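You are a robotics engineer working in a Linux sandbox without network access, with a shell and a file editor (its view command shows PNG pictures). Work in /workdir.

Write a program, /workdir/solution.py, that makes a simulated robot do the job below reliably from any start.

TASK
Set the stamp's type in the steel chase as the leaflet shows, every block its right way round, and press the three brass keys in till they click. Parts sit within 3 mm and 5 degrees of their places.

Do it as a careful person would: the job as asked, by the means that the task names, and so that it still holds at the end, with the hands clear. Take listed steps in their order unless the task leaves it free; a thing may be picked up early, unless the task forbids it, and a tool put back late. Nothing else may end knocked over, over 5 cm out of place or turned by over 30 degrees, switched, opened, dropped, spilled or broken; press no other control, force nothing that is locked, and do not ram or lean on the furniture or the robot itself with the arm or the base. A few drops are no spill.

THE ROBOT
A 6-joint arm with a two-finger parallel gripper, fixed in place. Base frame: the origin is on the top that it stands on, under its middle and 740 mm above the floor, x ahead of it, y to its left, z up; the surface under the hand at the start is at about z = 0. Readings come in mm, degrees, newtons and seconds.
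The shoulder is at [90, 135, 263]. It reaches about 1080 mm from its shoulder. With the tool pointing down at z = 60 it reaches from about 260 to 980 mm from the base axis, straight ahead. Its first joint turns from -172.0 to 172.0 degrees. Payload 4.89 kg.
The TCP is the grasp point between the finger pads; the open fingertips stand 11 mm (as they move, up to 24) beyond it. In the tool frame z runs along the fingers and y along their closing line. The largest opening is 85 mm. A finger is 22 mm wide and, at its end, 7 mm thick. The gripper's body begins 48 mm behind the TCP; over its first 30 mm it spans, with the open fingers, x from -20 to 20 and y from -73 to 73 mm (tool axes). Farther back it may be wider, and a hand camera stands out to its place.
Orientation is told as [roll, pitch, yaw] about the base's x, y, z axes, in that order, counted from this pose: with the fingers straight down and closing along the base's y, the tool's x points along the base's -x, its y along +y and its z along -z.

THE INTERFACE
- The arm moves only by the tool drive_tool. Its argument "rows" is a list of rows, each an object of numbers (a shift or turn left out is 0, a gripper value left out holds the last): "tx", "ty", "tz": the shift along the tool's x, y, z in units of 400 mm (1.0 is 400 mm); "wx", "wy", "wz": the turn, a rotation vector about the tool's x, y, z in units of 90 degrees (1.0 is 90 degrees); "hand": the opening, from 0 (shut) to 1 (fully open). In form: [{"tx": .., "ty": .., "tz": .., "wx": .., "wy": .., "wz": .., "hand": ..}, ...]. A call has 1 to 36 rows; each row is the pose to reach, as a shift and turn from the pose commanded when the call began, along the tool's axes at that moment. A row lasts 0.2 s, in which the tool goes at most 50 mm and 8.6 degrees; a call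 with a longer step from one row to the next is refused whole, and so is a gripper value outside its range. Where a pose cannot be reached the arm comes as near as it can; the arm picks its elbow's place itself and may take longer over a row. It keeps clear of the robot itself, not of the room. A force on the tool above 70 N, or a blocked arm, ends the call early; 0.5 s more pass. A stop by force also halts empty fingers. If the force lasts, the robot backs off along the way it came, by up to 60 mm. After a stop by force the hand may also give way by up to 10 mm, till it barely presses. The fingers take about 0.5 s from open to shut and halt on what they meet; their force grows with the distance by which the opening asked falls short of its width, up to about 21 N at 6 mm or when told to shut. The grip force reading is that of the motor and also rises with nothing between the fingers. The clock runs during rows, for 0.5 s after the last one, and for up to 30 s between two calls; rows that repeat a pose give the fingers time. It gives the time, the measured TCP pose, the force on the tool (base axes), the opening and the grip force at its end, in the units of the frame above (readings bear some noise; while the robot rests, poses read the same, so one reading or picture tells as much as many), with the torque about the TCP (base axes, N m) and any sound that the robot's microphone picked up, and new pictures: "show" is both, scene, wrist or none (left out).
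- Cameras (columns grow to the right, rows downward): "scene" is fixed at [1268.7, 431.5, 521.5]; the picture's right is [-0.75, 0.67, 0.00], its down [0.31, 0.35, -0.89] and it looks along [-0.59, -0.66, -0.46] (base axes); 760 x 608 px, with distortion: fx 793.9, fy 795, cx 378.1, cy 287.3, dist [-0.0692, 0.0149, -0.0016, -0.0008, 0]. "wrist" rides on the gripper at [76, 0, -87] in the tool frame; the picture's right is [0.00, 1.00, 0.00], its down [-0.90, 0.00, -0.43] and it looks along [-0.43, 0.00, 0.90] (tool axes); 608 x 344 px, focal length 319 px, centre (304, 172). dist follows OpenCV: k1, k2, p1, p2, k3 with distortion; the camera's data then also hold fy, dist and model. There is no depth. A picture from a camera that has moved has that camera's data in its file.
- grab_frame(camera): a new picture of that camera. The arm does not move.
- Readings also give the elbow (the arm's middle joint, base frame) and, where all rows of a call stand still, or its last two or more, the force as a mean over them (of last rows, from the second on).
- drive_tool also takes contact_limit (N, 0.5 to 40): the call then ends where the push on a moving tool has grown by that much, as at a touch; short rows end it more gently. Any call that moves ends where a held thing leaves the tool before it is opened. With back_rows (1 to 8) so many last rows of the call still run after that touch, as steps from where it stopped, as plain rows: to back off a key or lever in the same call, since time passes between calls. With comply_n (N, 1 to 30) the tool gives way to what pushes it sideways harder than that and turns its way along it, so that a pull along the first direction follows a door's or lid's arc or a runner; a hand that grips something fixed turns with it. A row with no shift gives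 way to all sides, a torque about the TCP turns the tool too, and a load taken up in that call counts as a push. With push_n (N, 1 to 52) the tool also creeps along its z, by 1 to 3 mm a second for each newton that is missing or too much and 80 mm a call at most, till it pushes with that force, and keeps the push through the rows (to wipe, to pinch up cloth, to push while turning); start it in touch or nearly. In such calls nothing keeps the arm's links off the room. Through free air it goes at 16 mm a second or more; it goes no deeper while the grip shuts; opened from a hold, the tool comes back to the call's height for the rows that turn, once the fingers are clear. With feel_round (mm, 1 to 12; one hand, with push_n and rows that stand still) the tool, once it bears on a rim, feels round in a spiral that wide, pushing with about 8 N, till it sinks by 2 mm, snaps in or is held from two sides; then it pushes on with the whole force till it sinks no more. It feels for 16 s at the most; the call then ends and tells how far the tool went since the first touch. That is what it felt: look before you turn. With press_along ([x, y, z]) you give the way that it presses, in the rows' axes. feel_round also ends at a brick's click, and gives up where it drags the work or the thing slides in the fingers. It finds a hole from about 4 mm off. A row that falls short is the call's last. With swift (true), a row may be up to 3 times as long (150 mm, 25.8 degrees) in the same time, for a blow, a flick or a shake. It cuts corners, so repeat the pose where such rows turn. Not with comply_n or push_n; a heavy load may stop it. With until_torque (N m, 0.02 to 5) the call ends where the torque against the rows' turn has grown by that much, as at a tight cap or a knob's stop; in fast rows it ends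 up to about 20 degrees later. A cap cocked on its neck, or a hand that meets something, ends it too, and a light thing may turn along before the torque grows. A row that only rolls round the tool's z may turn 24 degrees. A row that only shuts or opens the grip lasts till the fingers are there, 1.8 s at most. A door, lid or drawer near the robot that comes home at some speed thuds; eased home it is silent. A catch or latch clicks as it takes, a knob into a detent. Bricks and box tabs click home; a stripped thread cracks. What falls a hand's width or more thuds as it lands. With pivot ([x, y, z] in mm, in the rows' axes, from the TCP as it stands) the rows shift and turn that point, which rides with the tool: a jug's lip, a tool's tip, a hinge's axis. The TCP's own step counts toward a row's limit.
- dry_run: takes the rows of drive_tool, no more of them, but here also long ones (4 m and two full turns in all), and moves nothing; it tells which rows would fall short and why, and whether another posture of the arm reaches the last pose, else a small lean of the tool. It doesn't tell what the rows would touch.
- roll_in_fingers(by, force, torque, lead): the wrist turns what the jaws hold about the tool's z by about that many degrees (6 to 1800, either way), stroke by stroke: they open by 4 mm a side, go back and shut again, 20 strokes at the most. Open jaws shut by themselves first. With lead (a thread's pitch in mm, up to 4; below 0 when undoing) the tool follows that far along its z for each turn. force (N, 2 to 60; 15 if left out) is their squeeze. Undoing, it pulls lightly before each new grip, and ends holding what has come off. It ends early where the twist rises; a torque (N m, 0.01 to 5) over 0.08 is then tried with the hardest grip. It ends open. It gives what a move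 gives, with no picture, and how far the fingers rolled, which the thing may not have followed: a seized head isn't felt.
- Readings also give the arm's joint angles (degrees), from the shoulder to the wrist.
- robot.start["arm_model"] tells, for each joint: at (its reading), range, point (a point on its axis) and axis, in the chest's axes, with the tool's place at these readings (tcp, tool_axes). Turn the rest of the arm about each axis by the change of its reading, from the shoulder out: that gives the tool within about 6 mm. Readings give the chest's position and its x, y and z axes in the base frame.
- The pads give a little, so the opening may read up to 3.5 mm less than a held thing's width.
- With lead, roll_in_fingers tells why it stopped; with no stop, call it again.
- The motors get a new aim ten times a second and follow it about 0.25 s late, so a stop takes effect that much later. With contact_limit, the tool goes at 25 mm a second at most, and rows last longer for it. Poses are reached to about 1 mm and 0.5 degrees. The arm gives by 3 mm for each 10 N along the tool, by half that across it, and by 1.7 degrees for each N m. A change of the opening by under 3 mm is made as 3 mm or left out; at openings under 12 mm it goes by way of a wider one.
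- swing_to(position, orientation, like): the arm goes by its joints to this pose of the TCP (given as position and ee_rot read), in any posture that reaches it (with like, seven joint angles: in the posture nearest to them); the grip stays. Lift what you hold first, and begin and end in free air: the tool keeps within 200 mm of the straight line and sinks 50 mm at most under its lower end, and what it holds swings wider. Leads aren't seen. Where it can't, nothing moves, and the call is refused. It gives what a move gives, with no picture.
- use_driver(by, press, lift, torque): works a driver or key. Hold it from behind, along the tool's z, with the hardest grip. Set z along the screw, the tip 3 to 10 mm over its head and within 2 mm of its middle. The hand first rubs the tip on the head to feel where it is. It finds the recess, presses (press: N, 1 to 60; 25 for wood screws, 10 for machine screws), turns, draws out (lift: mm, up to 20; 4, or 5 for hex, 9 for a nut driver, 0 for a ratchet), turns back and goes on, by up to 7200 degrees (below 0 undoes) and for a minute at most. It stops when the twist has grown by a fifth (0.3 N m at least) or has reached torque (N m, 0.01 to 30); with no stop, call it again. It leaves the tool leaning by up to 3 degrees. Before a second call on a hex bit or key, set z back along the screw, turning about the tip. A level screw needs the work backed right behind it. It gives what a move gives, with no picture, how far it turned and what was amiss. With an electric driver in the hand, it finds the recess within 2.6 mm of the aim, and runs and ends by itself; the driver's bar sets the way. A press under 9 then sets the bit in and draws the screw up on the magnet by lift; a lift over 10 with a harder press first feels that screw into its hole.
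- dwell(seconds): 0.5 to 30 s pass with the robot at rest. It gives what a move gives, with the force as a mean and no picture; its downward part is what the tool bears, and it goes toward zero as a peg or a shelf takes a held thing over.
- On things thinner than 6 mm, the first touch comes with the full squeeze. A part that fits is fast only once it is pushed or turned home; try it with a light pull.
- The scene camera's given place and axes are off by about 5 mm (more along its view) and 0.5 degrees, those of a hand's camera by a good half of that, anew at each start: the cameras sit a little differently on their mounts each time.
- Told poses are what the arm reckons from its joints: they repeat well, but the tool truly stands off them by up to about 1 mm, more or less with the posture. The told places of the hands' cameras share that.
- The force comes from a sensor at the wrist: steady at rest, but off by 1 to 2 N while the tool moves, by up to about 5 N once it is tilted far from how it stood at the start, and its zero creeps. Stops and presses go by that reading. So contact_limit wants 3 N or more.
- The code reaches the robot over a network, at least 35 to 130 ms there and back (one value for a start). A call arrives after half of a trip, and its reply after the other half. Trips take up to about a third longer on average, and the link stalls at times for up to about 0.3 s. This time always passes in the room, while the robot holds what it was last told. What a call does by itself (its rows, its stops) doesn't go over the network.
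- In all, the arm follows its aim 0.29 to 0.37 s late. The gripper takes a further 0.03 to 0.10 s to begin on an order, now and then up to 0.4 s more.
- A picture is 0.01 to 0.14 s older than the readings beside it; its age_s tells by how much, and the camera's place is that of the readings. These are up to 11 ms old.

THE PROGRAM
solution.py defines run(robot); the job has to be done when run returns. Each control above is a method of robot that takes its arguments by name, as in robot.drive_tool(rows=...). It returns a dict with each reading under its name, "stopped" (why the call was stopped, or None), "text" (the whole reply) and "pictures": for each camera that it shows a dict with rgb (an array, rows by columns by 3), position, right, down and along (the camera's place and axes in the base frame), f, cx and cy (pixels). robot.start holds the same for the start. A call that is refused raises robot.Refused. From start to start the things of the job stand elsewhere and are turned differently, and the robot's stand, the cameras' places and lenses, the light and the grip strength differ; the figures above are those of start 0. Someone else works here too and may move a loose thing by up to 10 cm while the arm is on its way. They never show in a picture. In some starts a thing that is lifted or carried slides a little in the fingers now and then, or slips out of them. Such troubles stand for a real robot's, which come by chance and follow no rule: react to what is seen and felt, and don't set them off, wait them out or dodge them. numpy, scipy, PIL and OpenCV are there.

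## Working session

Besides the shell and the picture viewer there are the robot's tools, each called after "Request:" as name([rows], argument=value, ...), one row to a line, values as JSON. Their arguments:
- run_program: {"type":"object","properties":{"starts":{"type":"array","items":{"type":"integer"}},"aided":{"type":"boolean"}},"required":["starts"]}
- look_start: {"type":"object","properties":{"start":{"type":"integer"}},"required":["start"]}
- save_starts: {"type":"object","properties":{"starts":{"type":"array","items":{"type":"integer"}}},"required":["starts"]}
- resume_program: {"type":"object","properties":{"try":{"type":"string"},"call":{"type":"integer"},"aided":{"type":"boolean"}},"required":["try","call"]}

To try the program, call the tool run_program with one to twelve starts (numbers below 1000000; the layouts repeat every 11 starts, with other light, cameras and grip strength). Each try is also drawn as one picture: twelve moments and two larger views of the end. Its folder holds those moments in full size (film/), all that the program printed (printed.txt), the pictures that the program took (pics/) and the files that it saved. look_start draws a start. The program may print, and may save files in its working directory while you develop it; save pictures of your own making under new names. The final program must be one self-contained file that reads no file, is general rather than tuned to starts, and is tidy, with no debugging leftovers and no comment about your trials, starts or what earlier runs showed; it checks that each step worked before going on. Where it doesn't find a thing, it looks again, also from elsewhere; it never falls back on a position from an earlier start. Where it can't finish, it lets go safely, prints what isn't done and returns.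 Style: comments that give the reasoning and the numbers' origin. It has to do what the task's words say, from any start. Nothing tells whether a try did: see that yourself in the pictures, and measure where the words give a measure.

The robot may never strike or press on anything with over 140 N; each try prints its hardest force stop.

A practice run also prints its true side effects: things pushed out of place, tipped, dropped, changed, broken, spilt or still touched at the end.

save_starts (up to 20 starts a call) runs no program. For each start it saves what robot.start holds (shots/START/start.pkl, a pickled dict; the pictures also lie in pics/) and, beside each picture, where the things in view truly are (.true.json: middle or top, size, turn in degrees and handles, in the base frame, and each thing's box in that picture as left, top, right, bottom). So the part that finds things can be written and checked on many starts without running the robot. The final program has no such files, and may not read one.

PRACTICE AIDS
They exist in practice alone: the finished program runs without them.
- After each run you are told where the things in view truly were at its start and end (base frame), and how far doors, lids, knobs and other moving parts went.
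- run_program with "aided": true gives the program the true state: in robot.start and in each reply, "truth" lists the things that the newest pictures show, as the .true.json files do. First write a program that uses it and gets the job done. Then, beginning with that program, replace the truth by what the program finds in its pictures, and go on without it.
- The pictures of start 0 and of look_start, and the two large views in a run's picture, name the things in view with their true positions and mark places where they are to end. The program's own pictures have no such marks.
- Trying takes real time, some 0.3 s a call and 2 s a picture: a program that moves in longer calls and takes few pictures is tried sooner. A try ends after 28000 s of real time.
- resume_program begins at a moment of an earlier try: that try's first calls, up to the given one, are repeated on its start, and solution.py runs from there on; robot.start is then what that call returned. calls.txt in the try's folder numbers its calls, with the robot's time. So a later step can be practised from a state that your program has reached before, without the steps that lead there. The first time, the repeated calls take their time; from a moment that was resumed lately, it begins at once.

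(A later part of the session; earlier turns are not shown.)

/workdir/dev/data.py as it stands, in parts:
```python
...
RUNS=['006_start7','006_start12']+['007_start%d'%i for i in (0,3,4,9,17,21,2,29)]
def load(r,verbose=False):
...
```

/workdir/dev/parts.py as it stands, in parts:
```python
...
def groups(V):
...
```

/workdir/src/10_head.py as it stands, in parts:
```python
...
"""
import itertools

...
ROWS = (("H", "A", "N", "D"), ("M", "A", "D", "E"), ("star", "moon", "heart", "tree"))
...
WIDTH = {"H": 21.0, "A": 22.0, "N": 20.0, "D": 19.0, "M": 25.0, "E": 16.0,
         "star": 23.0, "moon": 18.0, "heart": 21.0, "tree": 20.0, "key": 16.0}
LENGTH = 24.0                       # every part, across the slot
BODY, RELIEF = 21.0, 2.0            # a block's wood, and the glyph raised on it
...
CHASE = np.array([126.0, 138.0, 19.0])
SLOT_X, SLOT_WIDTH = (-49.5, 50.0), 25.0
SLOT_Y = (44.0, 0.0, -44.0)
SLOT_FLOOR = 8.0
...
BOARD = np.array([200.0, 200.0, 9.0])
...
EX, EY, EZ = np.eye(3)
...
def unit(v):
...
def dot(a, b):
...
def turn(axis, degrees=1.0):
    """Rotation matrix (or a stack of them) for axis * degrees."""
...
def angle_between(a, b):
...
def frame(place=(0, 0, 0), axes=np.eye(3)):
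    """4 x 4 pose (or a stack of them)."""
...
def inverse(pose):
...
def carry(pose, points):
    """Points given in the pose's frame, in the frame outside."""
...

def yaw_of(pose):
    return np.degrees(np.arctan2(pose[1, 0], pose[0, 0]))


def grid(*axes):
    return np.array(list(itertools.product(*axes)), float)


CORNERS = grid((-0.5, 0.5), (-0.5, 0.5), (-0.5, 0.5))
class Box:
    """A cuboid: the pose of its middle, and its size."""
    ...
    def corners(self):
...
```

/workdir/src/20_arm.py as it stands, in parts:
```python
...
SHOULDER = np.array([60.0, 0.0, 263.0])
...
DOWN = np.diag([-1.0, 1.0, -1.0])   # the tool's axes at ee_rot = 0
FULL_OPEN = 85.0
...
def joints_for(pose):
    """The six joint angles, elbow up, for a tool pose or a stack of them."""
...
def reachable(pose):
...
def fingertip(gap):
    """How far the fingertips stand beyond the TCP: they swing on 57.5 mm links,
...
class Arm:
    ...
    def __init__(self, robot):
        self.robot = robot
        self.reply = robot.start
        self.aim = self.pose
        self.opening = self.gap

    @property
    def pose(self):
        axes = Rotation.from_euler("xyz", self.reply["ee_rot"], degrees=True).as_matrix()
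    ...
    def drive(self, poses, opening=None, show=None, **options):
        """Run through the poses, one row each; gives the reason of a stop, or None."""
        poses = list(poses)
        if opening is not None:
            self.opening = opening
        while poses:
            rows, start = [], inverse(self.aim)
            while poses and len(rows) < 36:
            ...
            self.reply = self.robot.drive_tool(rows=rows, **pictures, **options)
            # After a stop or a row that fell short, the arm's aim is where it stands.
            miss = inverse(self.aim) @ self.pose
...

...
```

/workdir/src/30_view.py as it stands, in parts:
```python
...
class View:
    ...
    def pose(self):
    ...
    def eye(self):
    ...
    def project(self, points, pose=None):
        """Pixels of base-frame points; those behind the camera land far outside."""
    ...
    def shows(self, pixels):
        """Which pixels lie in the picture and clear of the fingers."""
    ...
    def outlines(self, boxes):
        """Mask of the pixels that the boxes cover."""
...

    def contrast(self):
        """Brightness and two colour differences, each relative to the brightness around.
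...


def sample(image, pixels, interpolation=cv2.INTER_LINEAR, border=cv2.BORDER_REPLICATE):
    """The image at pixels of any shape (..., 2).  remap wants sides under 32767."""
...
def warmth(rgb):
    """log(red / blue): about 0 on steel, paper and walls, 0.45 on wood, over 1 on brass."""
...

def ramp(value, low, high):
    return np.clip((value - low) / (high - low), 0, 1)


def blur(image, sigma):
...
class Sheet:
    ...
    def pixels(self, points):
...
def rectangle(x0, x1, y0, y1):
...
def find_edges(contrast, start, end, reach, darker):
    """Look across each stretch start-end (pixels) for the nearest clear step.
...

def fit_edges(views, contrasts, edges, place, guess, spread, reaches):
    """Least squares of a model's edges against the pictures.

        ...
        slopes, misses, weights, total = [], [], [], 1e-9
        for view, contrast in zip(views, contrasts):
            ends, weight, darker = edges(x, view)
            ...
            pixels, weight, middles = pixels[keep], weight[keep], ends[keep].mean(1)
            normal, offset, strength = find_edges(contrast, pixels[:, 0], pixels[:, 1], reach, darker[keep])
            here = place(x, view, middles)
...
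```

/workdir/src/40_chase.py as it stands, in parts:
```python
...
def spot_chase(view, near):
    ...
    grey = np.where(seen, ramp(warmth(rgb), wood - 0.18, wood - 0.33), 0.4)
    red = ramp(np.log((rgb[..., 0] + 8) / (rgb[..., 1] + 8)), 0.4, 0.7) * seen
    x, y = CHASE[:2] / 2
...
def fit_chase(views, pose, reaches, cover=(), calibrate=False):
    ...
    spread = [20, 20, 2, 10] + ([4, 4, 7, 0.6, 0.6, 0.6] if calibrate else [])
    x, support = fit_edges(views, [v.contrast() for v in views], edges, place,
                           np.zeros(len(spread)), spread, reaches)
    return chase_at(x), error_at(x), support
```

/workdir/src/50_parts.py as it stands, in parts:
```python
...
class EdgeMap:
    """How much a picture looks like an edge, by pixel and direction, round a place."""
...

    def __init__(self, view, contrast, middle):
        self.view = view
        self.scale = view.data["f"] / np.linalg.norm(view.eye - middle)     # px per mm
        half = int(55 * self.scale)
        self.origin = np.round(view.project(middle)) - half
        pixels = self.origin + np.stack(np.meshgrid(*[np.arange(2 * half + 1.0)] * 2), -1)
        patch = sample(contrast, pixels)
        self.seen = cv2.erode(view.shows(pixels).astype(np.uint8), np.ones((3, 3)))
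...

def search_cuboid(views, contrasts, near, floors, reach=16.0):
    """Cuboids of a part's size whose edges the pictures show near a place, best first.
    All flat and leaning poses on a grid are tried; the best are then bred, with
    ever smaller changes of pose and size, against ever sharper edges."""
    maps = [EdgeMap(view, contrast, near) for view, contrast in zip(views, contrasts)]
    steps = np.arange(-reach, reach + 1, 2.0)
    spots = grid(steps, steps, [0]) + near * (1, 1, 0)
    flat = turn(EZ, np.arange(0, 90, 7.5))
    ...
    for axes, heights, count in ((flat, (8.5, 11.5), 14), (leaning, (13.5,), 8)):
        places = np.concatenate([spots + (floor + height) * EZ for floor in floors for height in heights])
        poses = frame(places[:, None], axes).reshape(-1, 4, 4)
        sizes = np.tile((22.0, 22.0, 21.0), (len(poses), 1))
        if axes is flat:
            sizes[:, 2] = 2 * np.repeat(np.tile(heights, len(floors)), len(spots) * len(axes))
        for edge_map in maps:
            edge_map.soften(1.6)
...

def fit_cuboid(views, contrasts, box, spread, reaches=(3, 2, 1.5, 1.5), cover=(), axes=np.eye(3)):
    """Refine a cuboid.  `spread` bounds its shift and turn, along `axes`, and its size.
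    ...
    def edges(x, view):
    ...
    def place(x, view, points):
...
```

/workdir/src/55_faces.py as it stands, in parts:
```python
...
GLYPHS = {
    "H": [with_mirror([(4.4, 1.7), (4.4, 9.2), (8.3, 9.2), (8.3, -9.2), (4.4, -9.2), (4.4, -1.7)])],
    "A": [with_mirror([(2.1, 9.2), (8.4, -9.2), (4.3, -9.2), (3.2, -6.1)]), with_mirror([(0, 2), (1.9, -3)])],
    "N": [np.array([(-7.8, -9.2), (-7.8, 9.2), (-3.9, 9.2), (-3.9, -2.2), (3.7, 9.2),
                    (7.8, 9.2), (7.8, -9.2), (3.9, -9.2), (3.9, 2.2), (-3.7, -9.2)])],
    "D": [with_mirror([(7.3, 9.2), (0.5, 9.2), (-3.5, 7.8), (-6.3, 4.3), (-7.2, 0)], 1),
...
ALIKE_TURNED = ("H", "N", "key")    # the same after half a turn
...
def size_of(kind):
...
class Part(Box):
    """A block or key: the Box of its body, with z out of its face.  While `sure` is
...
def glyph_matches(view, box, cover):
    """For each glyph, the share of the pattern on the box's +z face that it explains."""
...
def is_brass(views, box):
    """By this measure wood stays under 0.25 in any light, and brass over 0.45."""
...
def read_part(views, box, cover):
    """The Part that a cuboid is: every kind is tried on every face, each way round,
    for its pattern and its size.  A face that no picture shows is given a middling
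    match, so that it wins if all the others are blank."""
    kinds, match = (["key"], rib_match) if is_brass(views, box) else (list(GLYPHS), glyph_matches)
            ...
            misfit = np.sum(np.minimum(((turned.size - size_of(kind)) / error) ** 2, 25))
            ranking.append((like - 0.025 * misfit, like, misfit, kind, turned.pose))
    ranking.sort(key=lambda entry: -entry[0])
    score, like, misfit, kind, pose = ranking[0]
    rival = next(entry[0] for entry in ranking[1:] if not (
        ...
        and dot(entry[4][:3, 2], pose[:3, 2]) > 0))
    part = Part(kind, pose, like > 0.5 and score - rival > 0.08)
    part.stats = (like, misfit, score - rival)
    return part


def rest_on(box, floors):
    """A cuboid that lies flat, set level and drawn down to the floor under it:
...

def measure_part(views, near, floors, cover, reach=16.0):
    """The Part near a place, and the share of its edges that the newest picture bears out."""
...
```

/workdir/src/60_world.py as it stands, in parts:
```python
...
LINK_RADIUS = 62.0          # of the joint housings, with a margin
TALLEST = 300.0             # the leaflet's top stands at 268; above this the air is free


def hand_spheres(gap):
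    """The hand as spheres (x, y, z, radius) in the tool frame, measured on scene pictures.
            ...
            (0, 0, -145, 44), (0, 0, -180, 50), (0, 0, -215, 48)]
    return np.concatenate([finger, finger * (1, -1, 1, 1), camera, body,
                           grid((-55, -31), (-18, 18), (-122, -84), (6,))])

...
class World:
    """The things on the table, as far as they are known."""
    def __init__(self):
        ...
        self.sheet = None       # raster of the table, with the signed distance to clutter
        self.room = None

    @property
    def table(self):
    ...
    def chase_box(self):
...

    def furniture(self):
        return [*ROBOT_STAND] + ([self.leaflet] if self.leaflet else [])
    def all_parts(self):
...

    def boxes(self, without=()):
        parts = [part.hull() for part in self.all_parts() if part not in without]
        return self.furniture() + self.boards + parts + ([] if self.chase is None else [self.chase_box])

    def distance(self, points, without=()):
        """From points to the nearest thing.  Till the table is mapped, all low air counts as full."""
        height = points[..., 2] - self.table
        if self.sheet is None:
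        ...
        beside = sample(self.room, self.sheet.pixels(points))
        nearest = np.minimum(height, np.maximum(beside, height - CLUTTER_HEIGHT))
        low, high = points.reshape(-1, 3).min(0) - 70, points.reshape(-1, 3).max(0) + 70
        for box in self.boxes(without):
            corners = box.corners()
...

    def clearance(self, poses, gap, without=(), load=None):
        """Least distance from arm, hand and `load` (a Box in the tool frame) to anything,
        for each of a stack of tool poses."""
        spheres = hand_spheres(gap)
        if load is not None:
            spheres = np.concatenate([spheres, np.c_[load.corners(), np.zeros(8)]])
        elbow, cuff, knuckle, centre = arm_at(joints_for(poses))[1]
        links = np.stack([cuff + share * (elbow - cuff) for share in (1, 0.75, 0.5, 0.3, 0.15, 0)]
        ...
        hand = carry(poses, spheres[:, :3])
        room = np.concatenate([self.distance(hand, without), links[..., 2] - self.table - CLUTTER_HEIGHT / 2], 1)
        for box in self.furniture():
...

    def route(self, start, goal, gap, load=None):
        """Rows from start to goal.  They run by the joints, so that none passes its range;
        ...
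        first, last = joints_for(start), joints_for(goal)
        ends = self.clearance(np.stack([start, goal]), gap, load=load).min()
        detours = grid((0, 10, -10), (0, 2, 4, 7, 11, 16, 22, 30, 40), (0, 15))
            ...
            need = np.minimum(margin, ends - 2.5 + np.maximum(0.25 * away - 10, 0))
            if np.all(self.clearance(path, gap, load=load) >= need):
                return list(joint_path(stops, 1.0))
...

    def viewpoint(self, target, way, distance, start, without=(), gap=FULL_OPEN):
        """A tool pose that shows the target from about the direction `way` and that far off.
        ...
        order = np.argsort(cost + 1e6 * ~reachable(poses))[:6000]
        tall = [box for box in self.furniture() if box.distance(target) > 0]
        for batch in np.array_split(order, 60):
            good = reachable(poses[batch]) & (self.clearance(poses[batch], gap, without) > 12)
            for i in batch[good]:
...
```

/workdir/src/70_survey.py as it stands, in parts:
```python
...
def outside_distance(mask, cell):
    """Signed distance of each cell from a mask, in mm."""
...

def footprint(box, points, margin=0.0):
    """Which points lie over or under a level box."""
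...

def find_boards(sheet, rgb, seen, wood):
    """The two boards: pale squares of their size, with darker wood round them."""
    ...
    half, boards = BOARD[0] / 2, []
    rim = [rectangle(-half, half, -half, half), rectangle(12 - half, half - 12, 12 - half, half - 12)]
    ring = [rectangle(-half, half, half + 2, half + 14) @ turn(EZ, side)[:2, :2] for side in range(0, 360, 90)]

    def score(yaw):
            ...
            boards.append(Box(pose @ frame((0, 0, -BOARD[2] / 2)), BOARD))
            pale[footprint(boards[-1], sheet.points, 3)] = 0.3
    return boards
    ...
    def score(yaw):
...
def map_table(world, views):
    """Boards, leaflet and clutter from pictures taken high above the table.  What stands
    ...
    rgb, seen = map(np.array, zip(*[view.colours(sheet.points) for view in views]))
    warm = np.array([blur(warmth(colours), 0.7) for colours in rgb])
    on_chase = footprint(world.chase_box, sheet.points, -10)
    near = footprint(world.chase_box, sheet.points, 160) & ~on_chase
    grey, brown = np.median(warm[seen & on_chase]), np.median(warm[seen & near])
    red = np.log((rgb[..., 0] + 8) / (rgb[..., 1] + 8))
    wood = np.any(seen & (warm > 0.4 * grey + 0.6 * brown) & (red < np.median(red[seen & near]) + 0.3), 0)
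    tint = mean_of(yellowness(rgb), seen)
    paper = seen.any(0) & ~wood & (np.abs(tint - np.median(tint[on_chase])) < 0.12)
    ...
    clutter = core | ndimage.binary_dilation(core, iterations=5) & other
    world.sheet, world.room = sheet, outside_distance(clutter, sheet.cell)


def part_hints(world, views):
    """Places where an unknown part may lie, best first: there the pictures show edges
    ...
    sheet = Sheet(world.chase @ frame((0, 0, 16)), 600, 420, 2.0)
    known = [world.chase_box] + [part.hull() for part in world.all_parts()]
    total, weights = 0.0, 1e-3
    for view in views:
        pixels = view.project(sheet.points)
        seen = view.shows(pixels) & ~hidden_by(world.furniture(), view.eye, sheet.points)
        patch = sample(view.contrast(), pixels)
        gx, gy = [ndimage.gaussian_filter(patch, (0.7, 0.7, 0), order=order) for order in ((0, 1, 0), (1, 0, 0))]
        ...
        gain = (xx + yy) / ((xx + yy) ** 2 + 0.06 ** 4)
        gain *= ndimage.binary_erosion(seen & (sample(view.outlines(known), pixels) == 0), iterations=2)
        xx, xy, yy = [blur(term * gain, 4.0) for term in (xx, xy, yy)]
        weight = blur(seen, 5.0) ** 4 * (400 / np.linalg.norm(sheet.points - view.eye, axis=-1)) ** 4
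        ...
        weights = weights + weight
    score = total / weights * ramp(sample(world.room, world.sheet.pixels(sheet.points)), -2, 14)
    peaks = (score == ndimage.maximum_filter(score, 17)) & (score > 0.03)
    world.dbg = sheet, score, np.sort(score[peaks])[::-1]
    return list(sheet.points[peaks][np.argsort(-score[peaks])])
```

View /workdir/v/a.png

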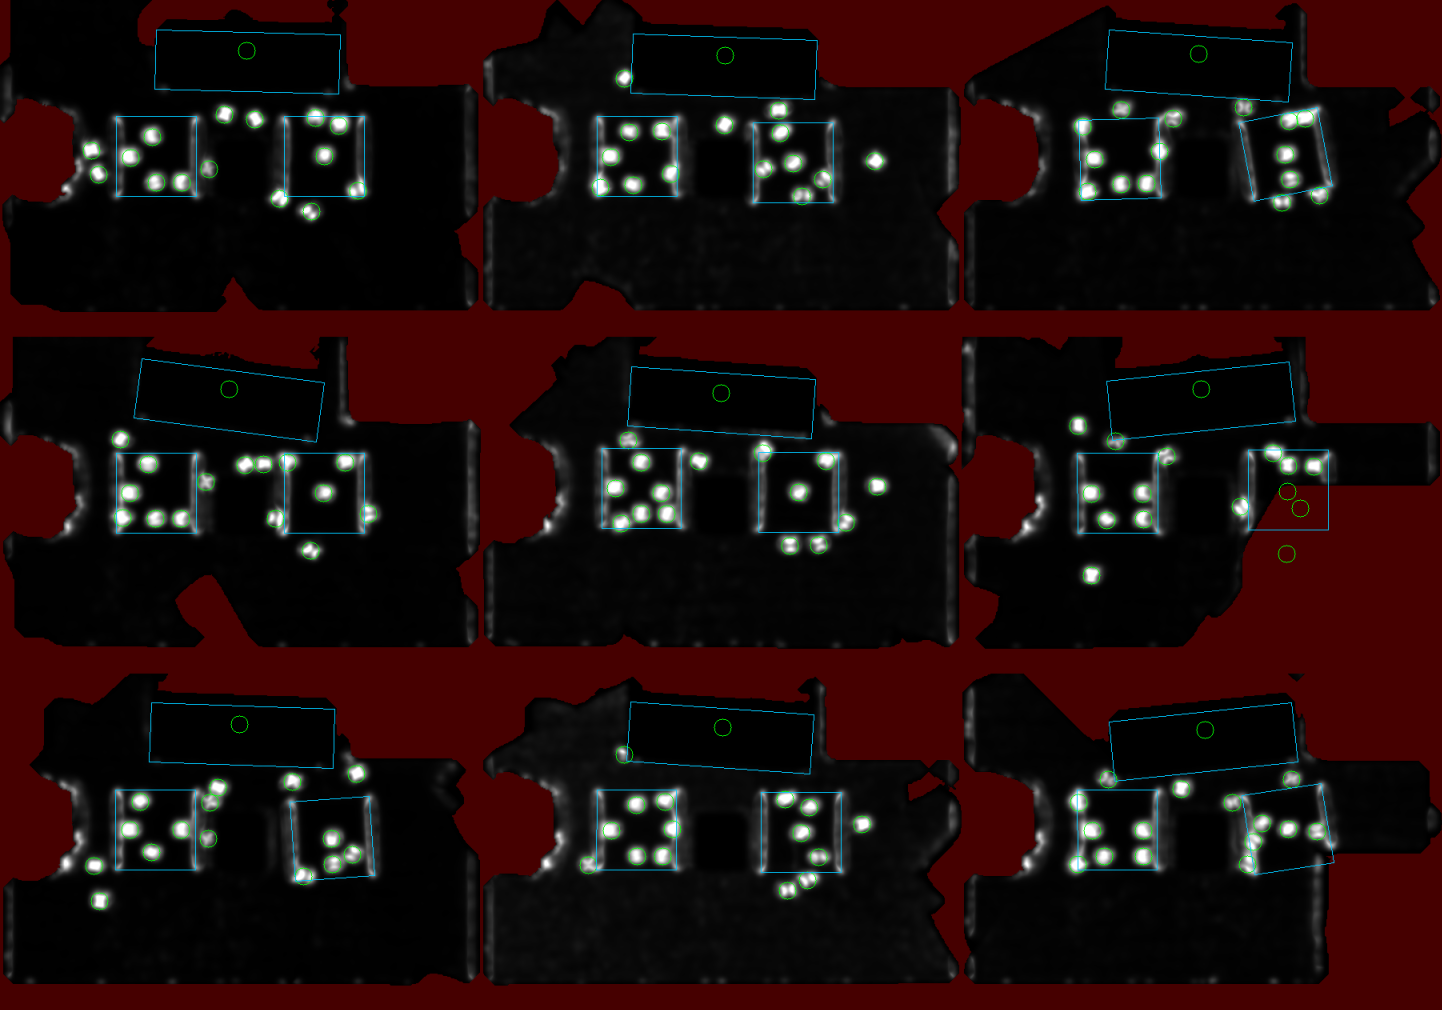

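```bash
cd /workdir && python3 - <<'E'
# ---- survey: centre the peaks, hints on the chase, margin round clutter
s=open('src/70_survey.py').read()
s=s.replace('''    known = [world.chase_box] + [part.hull() for part in world.all_parts()]
''','''    known = [part.hull() for part in world.all_parts()]
    top = Box(world.chase @ frame((0, 0, CHASE[2])), (CHASE[0] - 6, CHASE[1] - 6, 0))
''')
s=s.replace('''        gain *= ndimage.binary_erosion(seen & (sample(view.outlines(known), pixels) == 0), iterations=2)
''','''        # The chase's own edges are left out, but not those of wood or brass that lies on it.
        rgb = sample(view.rgb, pixels).astype(np.float32)
        stray = world.wooden(rgb) & (sample(view.outlines([top]), pixels) > 0)
        stray = ndimage.binary_dilation(ndimage.binary_opening(stray, iterations=2), iterations=5)
        bare = stray | (sample(view.outlines([world.chase_box]), pixels) == 0)
        gain *= ndimage.binary_erosion(seen & bare & (sample(view.outlines(known), pixels) == 0), iterations=2)
''')
s=s.replace('''    score = total / weights * ramp(sample(world.room, world.sheet.pixels(sheet.points)), -2, 14)
    peaks = (score == ndimage.maximum_filter(score, 17)) & (score > 0.03)
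''','''    score = blur(total / weights * ramp(sample(world.room, world.sheet.pixels(sheet.points)), -8, 8), 3.5)
    peaks = (score == ndimage.maximum_filter(score, 17)) & (score > 0.06)
''')
s=s.replace("outside_distance(clutter, sheet.cell)\n","outside_distance(clutter, sheet.cell) - 6\n")
s=s.replace('''    wood = np.any(seen & (warm > 0.4 * grey + 0.6 * brown) & (red < np.median(red[seen & near]) + 0.3), 0)
''','''    world.wood_limits = 0.4 * grey + 0.6 * brown, np.median(redness(rgb)[seen & near]) + 0.3
    wood = np.any(seen & world.wooden(rgb), 0)
''')
s=s.replace("    red = np.log((rgb[..., 0] + 8) / (rgb[..., 1] + 8))\n","")
s=s.replace("    warm = np.array([blur(warmth(colours), 0.7) for colours in rgb])\n","    rgb = np.array([blur(colours, 0.7) for colours in rgb])\n")
s=s.replace("grey, brown = np.median(warm[seen & on_chase]), np.median(warm[seen & near])","grey, brown = np.median(warmth(rgb)[seen & on_chase]), np.median(warmth(rgb)[seen & near])")
s=s.replace('''    rim = [rectangle(-half, half, -half, half), rectangle(12 - half, half - 12, 12 - half, half - 12)]
''','''    square = [rectangle(-half, half, -half, half)]
''').replace("rim[:1]","square")
a=s.index("def footprint"); b=s.index("def find_boards")
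s=s[:a]+s[b:]
s=s.replace("footprint(boards[-1], sheet.points, 3)","boards[-1].covers(sheet.points, 3)").replace("footprint(world.chase_box, sheet.points,","world.chase_box.covers(sheet.points,")
open('src/70_survey.py','w').write(s)

s=open('src/10_head.py').read()
s=s.rstrip()+'''

    def covers(self, points, margin=0.0):
        """Which points lie over or under a level box, grown by the margin."""
        return np.all(np.abs((points - self.middle) @ self.pose[:3, :2]) < self.size[:2] / 2 + margin, axis=-1)

    def moved(self, by):
        return Box(by @ self.pose, self.size)


'''
s=s.replace('''def grid(*axes):''','''def slant(bearing, off_vertical):
    """The upward direction that leans toward a bearing."""
    return turn(EZ, bearing) @ turn(EY, off_vertical) @ EZ


def bearing_of(vector):
    return np.degrees(np.arctan2(vector[1], vector[0]))


def grid(*axes):''')
s=s.replace('''def yaw_of(pose):
    return np.degrees(np.arctan2(pose[1, 0], pose[0, 0]))


''','')
s=s.replace('''def grid(*axes):''','''def yaw_of(pose):
    return bearing_of(pose[:3, 0])


def grid(*axes):''')
open('src/10_head.py','w').write(s)

s=open('src/30_view.py').read()
s=s.replace('''def ramp(value''','''def redness(rgb):
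    return np.log((rgb[..., 0] + 8) / (rgb[..., 1] + 8))


def ramp(value''')
open('src/30_view.py','w').write(s)
s=open('src/40_chase.py').read()
s=s.replace("ramp(np.log((rgb[..., 0] + 8) / (rgb[..., 1] + 8)), 0.4, 0.7)","ramp(redness(rgb), 0.4, 0.7)")
open('src/40_chase.py','w').write(s)

s=open('src/20_arm.py').read()
s=s.replace('''        self.opening = self.gap

''','''        self.opening = self.gap
        self.sounds = []

''')
s=s.replace('''            # After a stop or''','''            self.sounds.append(str(self.reply.get("heard") or ""))
            # After a stop or''')
open('src/20_arm.py','w').write(s)

s=open('src/60_world.py').read()
s=s.replace('''TALLEST = 300.0 ''','''PARTS_LAYER = 34.0          # a part on a board; the hand travels above this, as parts get moved unseen
TALLEST = 300.0 ''')
s=s.replace('''        self.room = None
''','''        self.room = None
        self.wood_limits = None
''')
s=s.replace('''    def furniture(self):''','''    def wooden(self, rgb):
        """Wood and brass: warmer than steel and paper, but not as red as a mark or a print."""
        return (warmth(rgb) > self.wood_limits[0]) & (redness(rgb) < self.wood_limits[1])

    def seat(self, place):
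        """The pose in the chase for a place (row, index); the key comes last in its row."""
        row, index = place
        kinds = ROWS[row] + ("key",)
        size = size_of(kinds[index])
        x = SLOT_X[1] - sum(WIDTH[kind] for kind in kinds[:index]) - size[0] / 2
        return self.chase @ frame((x, SLOT_Y[row], SLOT_FLOOR + size[2] / 2))

    def move_chase(self, pose):
        for part in self.placed.values():
            part.pose = pose @ inverse(self.chase) @ part.pose
        self.chase = pose

    def floors(self, near):
        """The levels on which a part near that place may rest."""
        levels = [] if any(board.covers(near, -25) for board in self.boards) else [0.0]
        if len(self.boards) < 2 or any(board.covers(near, 25) for board in self.boards):
            levels.append(BOARD[2])
        if self.chase_box.covers(near, 15):
            levels += [SLOT_FLOOR, CHASE[2], SLOT_FLOOR + BODY + RELIEF]
        return self.table + np.array(levels)

    def cover(self, without=()):
        """What may hide a part's edges."""
        return [self.chase_box] + [part.hull() for part in self.all_parts() if part not in without]

    def furniture(self):''')
s=s.replace('''    def boxes(self, without=()):
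        parts = [part.hull() for part in self.all_parts() if part not in without]
        return self.furniture() + self.boards + parts + ([] if self.chase is None else [self.chase_box])

    def distance(self, points, without=()):
        """From points to the nearest thing.  Till the table is mapped, all low air counts as full."""
''','''    def distance(self, points, without=(), layer=0.0):
        """From points to the nearest thing, or to a layer on the table.
        Till the table is mapped, all low air counts as full."""
''')
s=s.replace("np.minimum(height, np.maximum(beside","np.minimum(height - layer, np.maximum(beside")
s=s.replace("for box in self.boxes(without):","for box in self.furniture() + self.boards + self.cover(without):")
s=s.replace("def clearance(self, poses, gap, without=(), load=None):","def clearance(self, poses, gap, without=(), load=None, layer=0.0):")
s=s.replace('''        spheres = hand_spheres(gap)
        if load is not None:
            spheres = np.concatenate([spheres, np.c_[load.corners(), np.zeros(8)]])
''','''        spheres = hand_spheres(gap, load)
''')
s=s.replace("self.distance(hand, without)","self.distance(hand, without, layer)")
s=s.replace('''def hand_spheres(gap):''','''def hand_spheres(gap, load=None):''')
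s=s.replace('''    return np.concatenate([finger, finger * (1, -1, 1, 1), camera, body,
''','''    held = np.zeros((0, 4)) if load is None else np.c_[load.corners(), np.zeros(8)]
    return np.concatenate([finger, finger * (1, -1, 1, 1), camera, body, held,
''')
s=s.replace("self.clearance(np.stack([start, goal]), gap, load=load).min()","self.clearance(np.stack([start, goal]), gap, load=load, layer=PARTS_LAYER).min()")
s=s.replace("self.clearance(path, gap, load=load) >= need","self.clearance(path, gap, load=load, layer=PARTS_LAYER) >= need")
s=s.replace('''    def route(self''','''    def raised(self, pose, gap, load=None):
        """The pose, lifted till hand and load are 16 mm above the parts."""
        spheres = hand_spheres(gap, load)
        lowest = np.min(carry(pose, spheres[:, :3])[:, 2] - spheres[:, 3])
        return frame((0, 0, max(0.0, self.table + PARTS_LAYER + 16 - lowest))) @ pose

    def route(self''')
s=s.replace("def viewpoint(self, target, way, distance, start, without=(), gap=FULL_OPEN):","def viewpoint(self, target, way, distance, start):")
s=s.replace("self.clearance(poses[batch], gap, without) > 12","self.clearance(poses[batch], FULL_OPEN, layer=PARTS_LAYER) > 12")
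s=s.replace('''        tall = [box for box in self.furniture() if box.distance(target) > 0]
''','''        column = Box(frame(SHOULDER * (1, 1, 0.65)), (150, 150, 340))
        tall = [box for box in self.furniture() + [column] if box.distance(target) > 0]
''')
open('src/60_world.py','w').write(s)

s=open('src/50_parts.py').read()
s=s.replace("def search_cuboid(views, contrasts, near, floors, reach=16.0):","def search_cuboid(views, contrasts, near, floors, cover):")
s=s.replace("steps = np.arange(-reach, reach + 1, 2.0)","steps = np.arange(-18, 19, 2.0)")
s=s.replace('''        places = np.concatenate([spots + (floor + height) * EZ for floor in floors for height in heights])
        poses = frame(places[:, None], axes).reshape(-1, 4, 4)
        sizes = np.tile((22.0, 22.0, 21.0), (len(poses), 1))
        if axes is flat:
            sizes[:, 2] = 2 * np.repeat(np.tile(heights, len(floors)), len(spots) * len(axes))
''','''        places = np.concatenate([spots + (0, 0, floor + height, height) for floor in floors for height in heights])
        for box in cover[1:]:
            places = places[box.distance(places[:, :3]) > 3]
        if not len(places):
            continue
        poses = frame(places[:, None, :3], axes).reshape(-1, 4, 4)
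        sizes = np.full((len(poses), 3), 21.5)
        if axes is flat:
            sizes[:, 2] = 2 * np.repeat(places[:, 3], len(axes))
''')
s=s.replace("spots = grid(steps, steps, [0]) + near * (1, 1, 0)","spots = grid(near[0] + steps, near[1] + steps, [0], [0])")
s=s.replace('''    ever smaller changes of pose and size, against ever sharper edges."""''','''    ever smaller changes of pose and size, against ever sharper edges.  `cover` is the
    chase and then the known parts, whose places are left out."""''')
s=s.replace("half = int(55 * self.scale)","half = int(60 * self.scale)")
open('src/50_parts.py','w').write(s)

s=open('src/55_faces.py').read()
a=s.index("def measure_part")
s=s[:a]+'''def refit(part, views, cover, shift, spin, reaches, axes=np.eye(3)):
    """The part, its size kept, fitted to the pictures; and the share of edges borne out."""
    spread = np.maximum([*shift, *spin, 0, 0, 0], 1e-3)
    box, support = fit_cuboid(views, part, spread, reaches, cover, axes)
    return Part(part.kind, box.pose, part.sure), support


def measure_part(views, near, floors, cover):
    """The Part near a place, or None if the pictures don't agree on one."""
    best, top = None, 0.0
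    for _, box in search_cuboid(views, near, floors, cover)[:4]:
        box = fit_cuboid(views, box, [3, 3, 3, 6, 6, 6, 3, 3, 3], (3, 2, 1.5, 1.5), cover)[0]
        flat = rest_on(box, floors)
        part, merit = read_part(views, flat or box, cover)
        tilt = 0 if flat else 5
        part, support = refit(part, views, cover, (2, 2, 1), (tilt, tilt, 5), (2, 1.5, 1.5))
        # Each picture has to bear it out, or it was moved between them.  Parts give 0.6 to 0.9.
        least = min(refit(part, [view], cover, (0.3,) * 3, (0.3,) * 3, (1.5,))[1]
                    for view in views if view.shows(view.project(part.middle)) or view is views[-1])
        part.stats += (support, least) if 0 else ()
        clash = min(other.distance(part.middle) for other in cover[1:] + [Box(frame(), (0, 0, 0))]) < 4
        if support > 0.55 and least > 0.4 and not clash and support + 0.5 * merit > top:
            best, top = part, support + 0.5 * merit
            best.stats = (support, least, merit)
    return best


def shows_face(view, part, cover):
    """Whether the picture shows the part's face just where it is thought to be."""
    if part.kind == "key":
        return is_brass([view], part)
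    return glyph_matches(view, part, cover)[0][list(GLYPHS).index(part.kind)] > 0.4


'''
s=s.replace("        part.stats += (support, least) if 0 else ()\n","")
s=s.replace("        clash = min(other.distance(part.middle) for other in cover[1:] + [Box(frame(), (0, 0, 0))]) < 4\n","        clash = any(other.distance(part.middle) < 4 for other in cover[1:])\n")
s=s.replace('''    part = Part(kind, pose, like > 0.5 and score - rival > 0.08)
    part.stats = (like, misfit, score - rival)
    return part
''','''    return Part(kind, pose, like > 0.45 and score - rival > 0.1), score
''')
s=s.replace('''    match, so that it wins if all the others are blank."""''','''    match, so that it wins if all the others are blank.  Also gives the winner's score."""''')
s=s.replace("ranking.append((like - 0.025 * misfit, like, misfit, kind, turned.pose))","ranking.append((like - 0.025 * misfit, like, kind, turned.pose))")
a=s.index("    score, like, misfit, kind, pose = ranking[0]"); b=s.index("    return Part(kind, pose, like")
s=s[:a]+'''    score, like, kind, pose = ranking[0]
    twin = pose @ frame(axes=turn(EZ, 180 * (kind in ALIKE_TURNED)))
    rival = next(entry[0] for entry in ranking[1:] if entry[2] != kind or not np.allclose(entry[3], twin))
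'''+s[b:]
open('src/55_faces.py','w').write(s)

# contrast is cached on the view
s=open('src/30_view.py').read()
s=s.replace("    def contrast(self):","    @functools.cached_property\n    def contrast(self):")
s=s.replace("def fit_edges(views, contrasts, edges,","def fit_edges(views, edges,").replace("for view, contrast in zip(views, contrasts):","for view in views:").replace("find_edges(contrast, pixels[:, 0]","find_edges(view.contrast, pixels[:, 0]")
open('src/30_view.py','w').write(s)
s=open('src/10_head.py').read().replace("import itertools","import functools\nimport itertools"); open('src/10_head.py','w').write(s)
s=open('src/40_chase.py').read()
s=s.replace('''fit_edges(views, [v.contrast() for v in views], edges, place,
                           np.zeros(len(spread)), spread, reaches)''','''fit_edges(views, edges, place, np.zeros(len(spread)), spread, reaches)''')
open('src/40_chase.py','w').write(s)
s=open('src/50_parts.py').read()
s=s.replace("def __init__(self, view, contrast, middle):","def __init__(self, view, middle):").replace("patch = sample(contrast, pixels)","patch = sample(view.contrast, pixels)")
s=s.replace("def search_cuboid(views, contrasts, near","def search_cuboid(views, near").replace("[EdgeMap(view, contrast, near) for view, contrast in zip(views, contrasts)]","[EdgeMap(view, near) for view in views]")
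s=s.replace("def fit_cuboid(views, contrasts, box, spread, reaches=(3, 2, 1.5, 1.5), cover=(), axes=np.eye(3)):","def fit_cuboid(views, box, spread, reaches, cover, axes=np.eye(3)):").replace("fit_edges(views, contrasts, edges","fit_edges(views, edges")
open('src/50_parts.py','w').write(s)
s=open('src/70_survey.py').read().replace("view.contrast()","view.contrast"); open('src/70_survey.py','w').write(s)
E
cat > src/75_plan.py <<'E'
# ---------------------------------------------------------------- planning grasps
PAD_HALF = 11.0         # half a finger's width
STAND_OFF = 45.0        # from here, back along the fingers, the camera has the part in full view
MARGIN = 1.3            # poses are reached to about 1 mm
PLAYS = (10.0, 5.0)     # by how much the fingers open wider than the part: roomy, then tight


class Move:
    """A way to take a part: the tool's pose, the part's width between the fingers, their
    opening before and after, and the pose where the part is to go if not into the chase."""

    def __init__(self, part, tool, width, opening, goal=None):
        self.part, self.tool, self.width, self.opening, self.goal = part, tool, width, opening, goal


def room_at(world, part, tools, width, opening, stand_off=STAND_OFF):
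    """Clearance for each tool pose: shut, open, and on the ways in and out."""
    stops = [(tools, opening), (tools, width)]
    stops += [(tools @ frame((0, 0, -back * stand_off)), opening) for back in (0.27, 0.55, 1)]
    stops += [(frame((0, 0, up)) @ tools, opening) for up in (12, 25, 50)]
    room = np.full(len(tools), np.inf)
    for poses, gap in stops:
        room[~reachable(poses)] = -1
        live = room > 0
        if live.any():
            room[live] = np.minimum(room[live], world.clearance(poses[live], gap, [part]))
    return room


def setting_move(world, part, place):
    """The grasp that sets an upright part: from above, across its length, so that the fingers
    come down beside the slot.  They hold its top 7.5 mm, since the slot takes 11 of its 21,
    and stay 1.5 mm behind the side that is to meet its neighbour."""
    if not (part.upright and part.sure):
        return None
    spots = grid(part.size[0] / 2 - PAD_HALF - np.array([1.5, 4.5]), [0],
                 [part.size[2] / 2 - 7.5 + fingertip(LENGTH)])
    grips = frame(spots[:, None], turn(EZ, (0, 180)) @ DOWN).reshape(-1, 4, 4)
    grips = grips[room_at(world, part, world.seat(place) @ grips, LENGTH, LENGTH + 6, 25) > 0.5]
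    options = []
    for play, half_turn in itertools.product(PLAYS, (0, 180) if part.kind in ALIKE_TURNED else (0,)):
        turned = Part(part.kind, part.pose @ frame(axes=turn(EZ, half_turn)), True)
        for grip, room in zip(grips, room_at(world, part, turned.pose @ grips, LENGTH, LENGTH + play)):
            wrist = joints_for(np.stack([turned.pose, world.seat(place)]) @ grip)[:, 5]
            if room > MARGIN:
                cost = -min(room, 4) - 0.4 * play - 0.3 * grip[0, 3] + 0.003 * np.ptp(wrist)
                options.append((cost, turned.pose, Move(part, turned.pose @ grip, LENGTH, LENGTH + play)))
    if not options:
        return None
    _, part.pose, move = min(options, key=lambda option: option[0])
    return move


def all_grasps(world, part, play):
    """Every grasp across a level axis of the part that the surroundings allow, at all leans
    and with the pads anywhere on it, as rows (tool pose, width, cost)."""
    hull, found = part.hull(), []
    slopes = np.abs(hull.pose[2, :3])
    for axis, sign in itertools.product(np.flatnonzero(slopes < slopes.min() + 0.15), (1, -1)):
        y, width = sign * hull.pose[:3, axis], hull.size[axis]
        z = turn(y, np.arange(-60, 61, 5)) @ unit(y * y[2] - EZ)
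        axes = np.stack([np.cross(y, z), np.broadcast_to(y, z.shape), z], -1)
        tips = grid(np.arange(-14, 15, 2), [0], np.arange(-9, 6, 1.5))
        tools = (frame(hull.middle, axes)[:, None] @ frame(tips - fingertip(width) * EZ)).reshape(-1, 4, 4)
        # The part's side as points 2 mm apart: how much of it do the pads cover, and how evenly?
        side = carry(hull.pose, grid(*[[0] if i == axis else np.arange(1 - n / 2, n / 2, 2)
                                       for i, n in enumerate(hull.size)]))
        local = carry(inverse(tools), side)
        under = (np.abs(local[..., 0]) < PAD_HALF) & (local[..., 2] < fingertip(width))
        area = 4.0 * under.sum(1)
        off_middle = np.abs(dot(local[..., 0], under)) / np.maximum(under.sum(1), 1)
        keep = (area > 60) & reachable(tools)
        room = room_at(world, part, tools[keep], width, width + play)
        cost = (2500 / area[keep] + off_middle[keep] + 12 / np.clip(room, 1, 4) + 15 * (axis == 2)
                + 0.05 * angle_between(tools[keep, :3, 2], -EZ))
        found += [(tool, width, c) for tool, c in zip(tools[keep][room > MARGIN], cost[room > MARGIN])]
    return found


def free_spots(world, part, count=5):
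    """Places on the bare table to put a part down: roomy, near, and at a handy reach."""
    points = world.sheet.points[::6, ::6].reshape(-1, 3)
    room = world.room[::6, ::6].ravel()
    for box in world.furniture() + world.boards + world.cover([part]):
        room = np.minimum(room, box.distance(points + 5 * EZ))
    cost = (0.3 * np.linalg.norm(points - part.middle, axis=1) + 0.2 * np.linalg.norm(points - world.chase[:3, 3], axis=1)
            + 0.5 * np.abs(np.linalg.norm(points, axis=1) - 620) + 3 * np.maximum(120 - room, 0))
    points, spots = points[room > 45][np.argsort(cost[room > 45])], []
    while len(points) and len(spots) < count:
        spots.append(points[0])
        points = points[np.linalg.norm(points - points[0], axis=1) > 70]
    return spots


# The six ways to rest, each with the quarter turns that are then still needed.
RESTS = [(np.eye(3), 0), (turn(EX, 180), 2)] + [(turn(axis, 90), 1) for axis in (EX, -EX, EY, -EY)]


def staging_move(world, part, place=None):
    """A move that puts the part on a free spot, as nearly face up as one grasp can turn it.
    Taken with the hand leaning one way and put down leaning the other, it makes a quarter turn.
    With `place`, it is to stand so that it can be set there next."""
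    hull, spots = part.hull(), free_spots(world, part)
    raised = inverse(part.pose) @ hull.pose
    for play in PLAYS:
        grasps, options = all_grasps(world, part, play), []
        if not grasps:
            continue
        tools, widths, costs = map(np.array, zip(*grasps))
        grips = inverse(part.pose) @ tools
        for axes, turns_left in RESTS:
            lowest = carry(frame(axes=axes) @ raised, CORNERS * hull.size)[:, 2].min()
            rest = frame(-lowest * EZ, axes)
            down = rest @ grips
            for width in np.unique(widths):
                spheres = hand_spheres(width)
                room = np.min(carry(down, spheres[:, :3])[..., 2] - spheres[:, 3], axis=1)
                cost = 100 * turns_left + costs + 12 / np.clip(room, 1, 4) + 0.05 * angle_between(down[:, :3, 2], -EZ)
                good = np.flatnonzero((widths == width) & (room > MARGIN) & (np.abs(down[:, 2, 1]) < 0.05))
                options += [(cost[i], i, rest) for i in good[np.argsort(cost[good])][:60:6]]
        if play != PLAYS[-1] and min([option[0] for option in options], default=100) >= 100 and False:
            continue
        for _, i, rest in sorted(options, key=lambda option: option[0]):
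            for spot in spots:
                goals = frame(spot, turn(EZ, np.arange(0, 360, 15))) @ rest
                room = room_at(world, part, goals @ grips[i], widths[i], widths[i] + play, 25)
                swing = np.abs(joints_for(goals @ grips[i]) - joints_for(tools[i])) @ (0, 1, 1, 1, 1, 0.5)
                for goal in goals[np.argsort(swing)][room[np.argsort(swing)] > MARGIN][:4]:
                    if place is None or goal[2, 2] < 0.9 or can_be_set(world, part, goal, place):
                        return Move(part, tools[i], widths[i], widths[i] + play, goal)
    return None


def can_be_set(world, part, pose, place):
    """Whether the part, if it stood at that pose, could be set in its place."""
    before = part.pose, part.sure
    part.pose, part.sure = pose, True
    move = setting_move(world, part, place)
    part.pose, part.sure = before
    return move is not None


E
python3 - <<'E'
s=open('/workdir/src/75_plan.py').read()
s=s.replace('''        if play != PLAYS[-1] and min([option[0] for option in options], default=100) >= 100 and False:
            continue
''','')
open('/workdir/src/75_plan.py','w').write(s)
E
cat > /tmp/a.py <<'E'
exec(open('/workdir/dev/parts.py').read())
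np.set_printoptions(suppress=True,precision=2,linewidth=200)
W={}
for r in RUNS[1:]:
    V,p=load(r); w=World(); w.chase=p
    S=[v for v in V if v.tag in('first','survey')]
    map_table(w,S); H=part_hints(w,S); sc=w.dbg[2]; del w.dbg
    TP=np.array([t['centre'] for t in {(t['name'],tuple(t['centre'])):t for v in S for t in v.truth}.values() if 'block' in t['name'] or 'key' in t['name']]); d=[np.linalg.norm((TP-h)[:,:2],axis=1).min() for h in H]
    print(r,len(TP),' '.join('%d%s'%(s*100,'' if e<8 else '(%d)'%e if e<20 else 'X') for s,e in zip(sc,d)))
    t0=time.time(); st=[]
    for n,t,vs in groups(V):
        near=np.array(t['centre'])+(6,-7,0)
        P=measure_part(vs,near,w.floors(near),w.cover())
        if P is None: print('  none',n); continue
        if P.kind.lower()!=n or np.linalg.norm(P.hull().middle-t['centre'])>2: print('  ?',n,P.kind,P.sure,P.hull().middle-t['centre'])
        w.parts.append(P); st.append(P.stats)
    print('   %.1fs'%(time.time()-t0),np.min(st,0),sum(p.sure for p in w.parts))
    W[r]=(w.chase,w.leaflet.pose,w.leaflet.size,[b.pose for b in w.boards],w.room,[(p.kind,p.pose,p.sure) for p in w.parts])
pickle.dump(W,open('/workdir/dev/worlds.pkl','wb'))
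E
python3 /tmp/a.py
```

```text
006_start12 15 27 27 26 26 25 24 24 23 23 23 22 21 21(12) 20(10) 14 13X 11X 10X 9X 9X 9X 8X 6X 6X
   19.5s [0.62 0.63 0.18] 14
007_start0 15 28 28 28 27 26 26 25 24 24 24 23 22 20(10) 20 17(10) 11X 11X 10X 10X 9X 7X 6X 6X 6X 6X 6X 6X 6X
   16.6s [0.72 0.66 0.63] 14
007_start3 15 27 27 26 26 25(9) 24 24 24 22 19 19 18(9) 18 17 15 10X 10X 8X 7X 6X 6X 6X 6X 6X
   19.6s [0.76 0.69 0.31] 14
007_start4 15 28 26 25 25 25 24 23 23 23 22 22 22(9) 21 19 17 13X 11X 10X 9X 8X 7X 7X 6X 6X 6X 6X
  none m
   18.9s [0.68 0.7  0.27] 13
007_start9 15 29 27 27 25 25(12) 24 24 23 23 23 23 22(9) 20 19 17 15X 12X 12X 11X 10X 10X 9X 9X 8X 7X 6X 6X 6X
   17.6s [0.7  0.77 0.31] 12
007_start17 15 28 27 25 24 24 24 24 22(9) 22 22 17 17X 13 13X 10X 10X 9X 8X 7X 7X 7X 6X
   18.4s [0.69 0.64 0.34] 13
007_start21 15 28 27 26 26 26 25 24 24 24 23 23 19 19 19X 17 15 13X 12X 11X 10X 10X 9X 9X 9X 9X 8X 7X 6X
   18.9s [0.78 0.77 0.27] 13
007_start2 15 27 27(8) 26 26 25 24 24 23 23 22 20(9) 20 18X 18 17(8) 14 13X 11X 10X 10X 10X 9X 9X 7X 7X 6X 6X 6X 6X
   18.9s [0.67 0.59 0.29] 14
007_start29 15 28(8) 27 26 26 26 25 25 22 21(10) 21 20(12) 19 17 16 16X 15 13X 12X 11X 8X 8X 7X 6X
   18.5s [0.7  0.7  0.22] 13
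```

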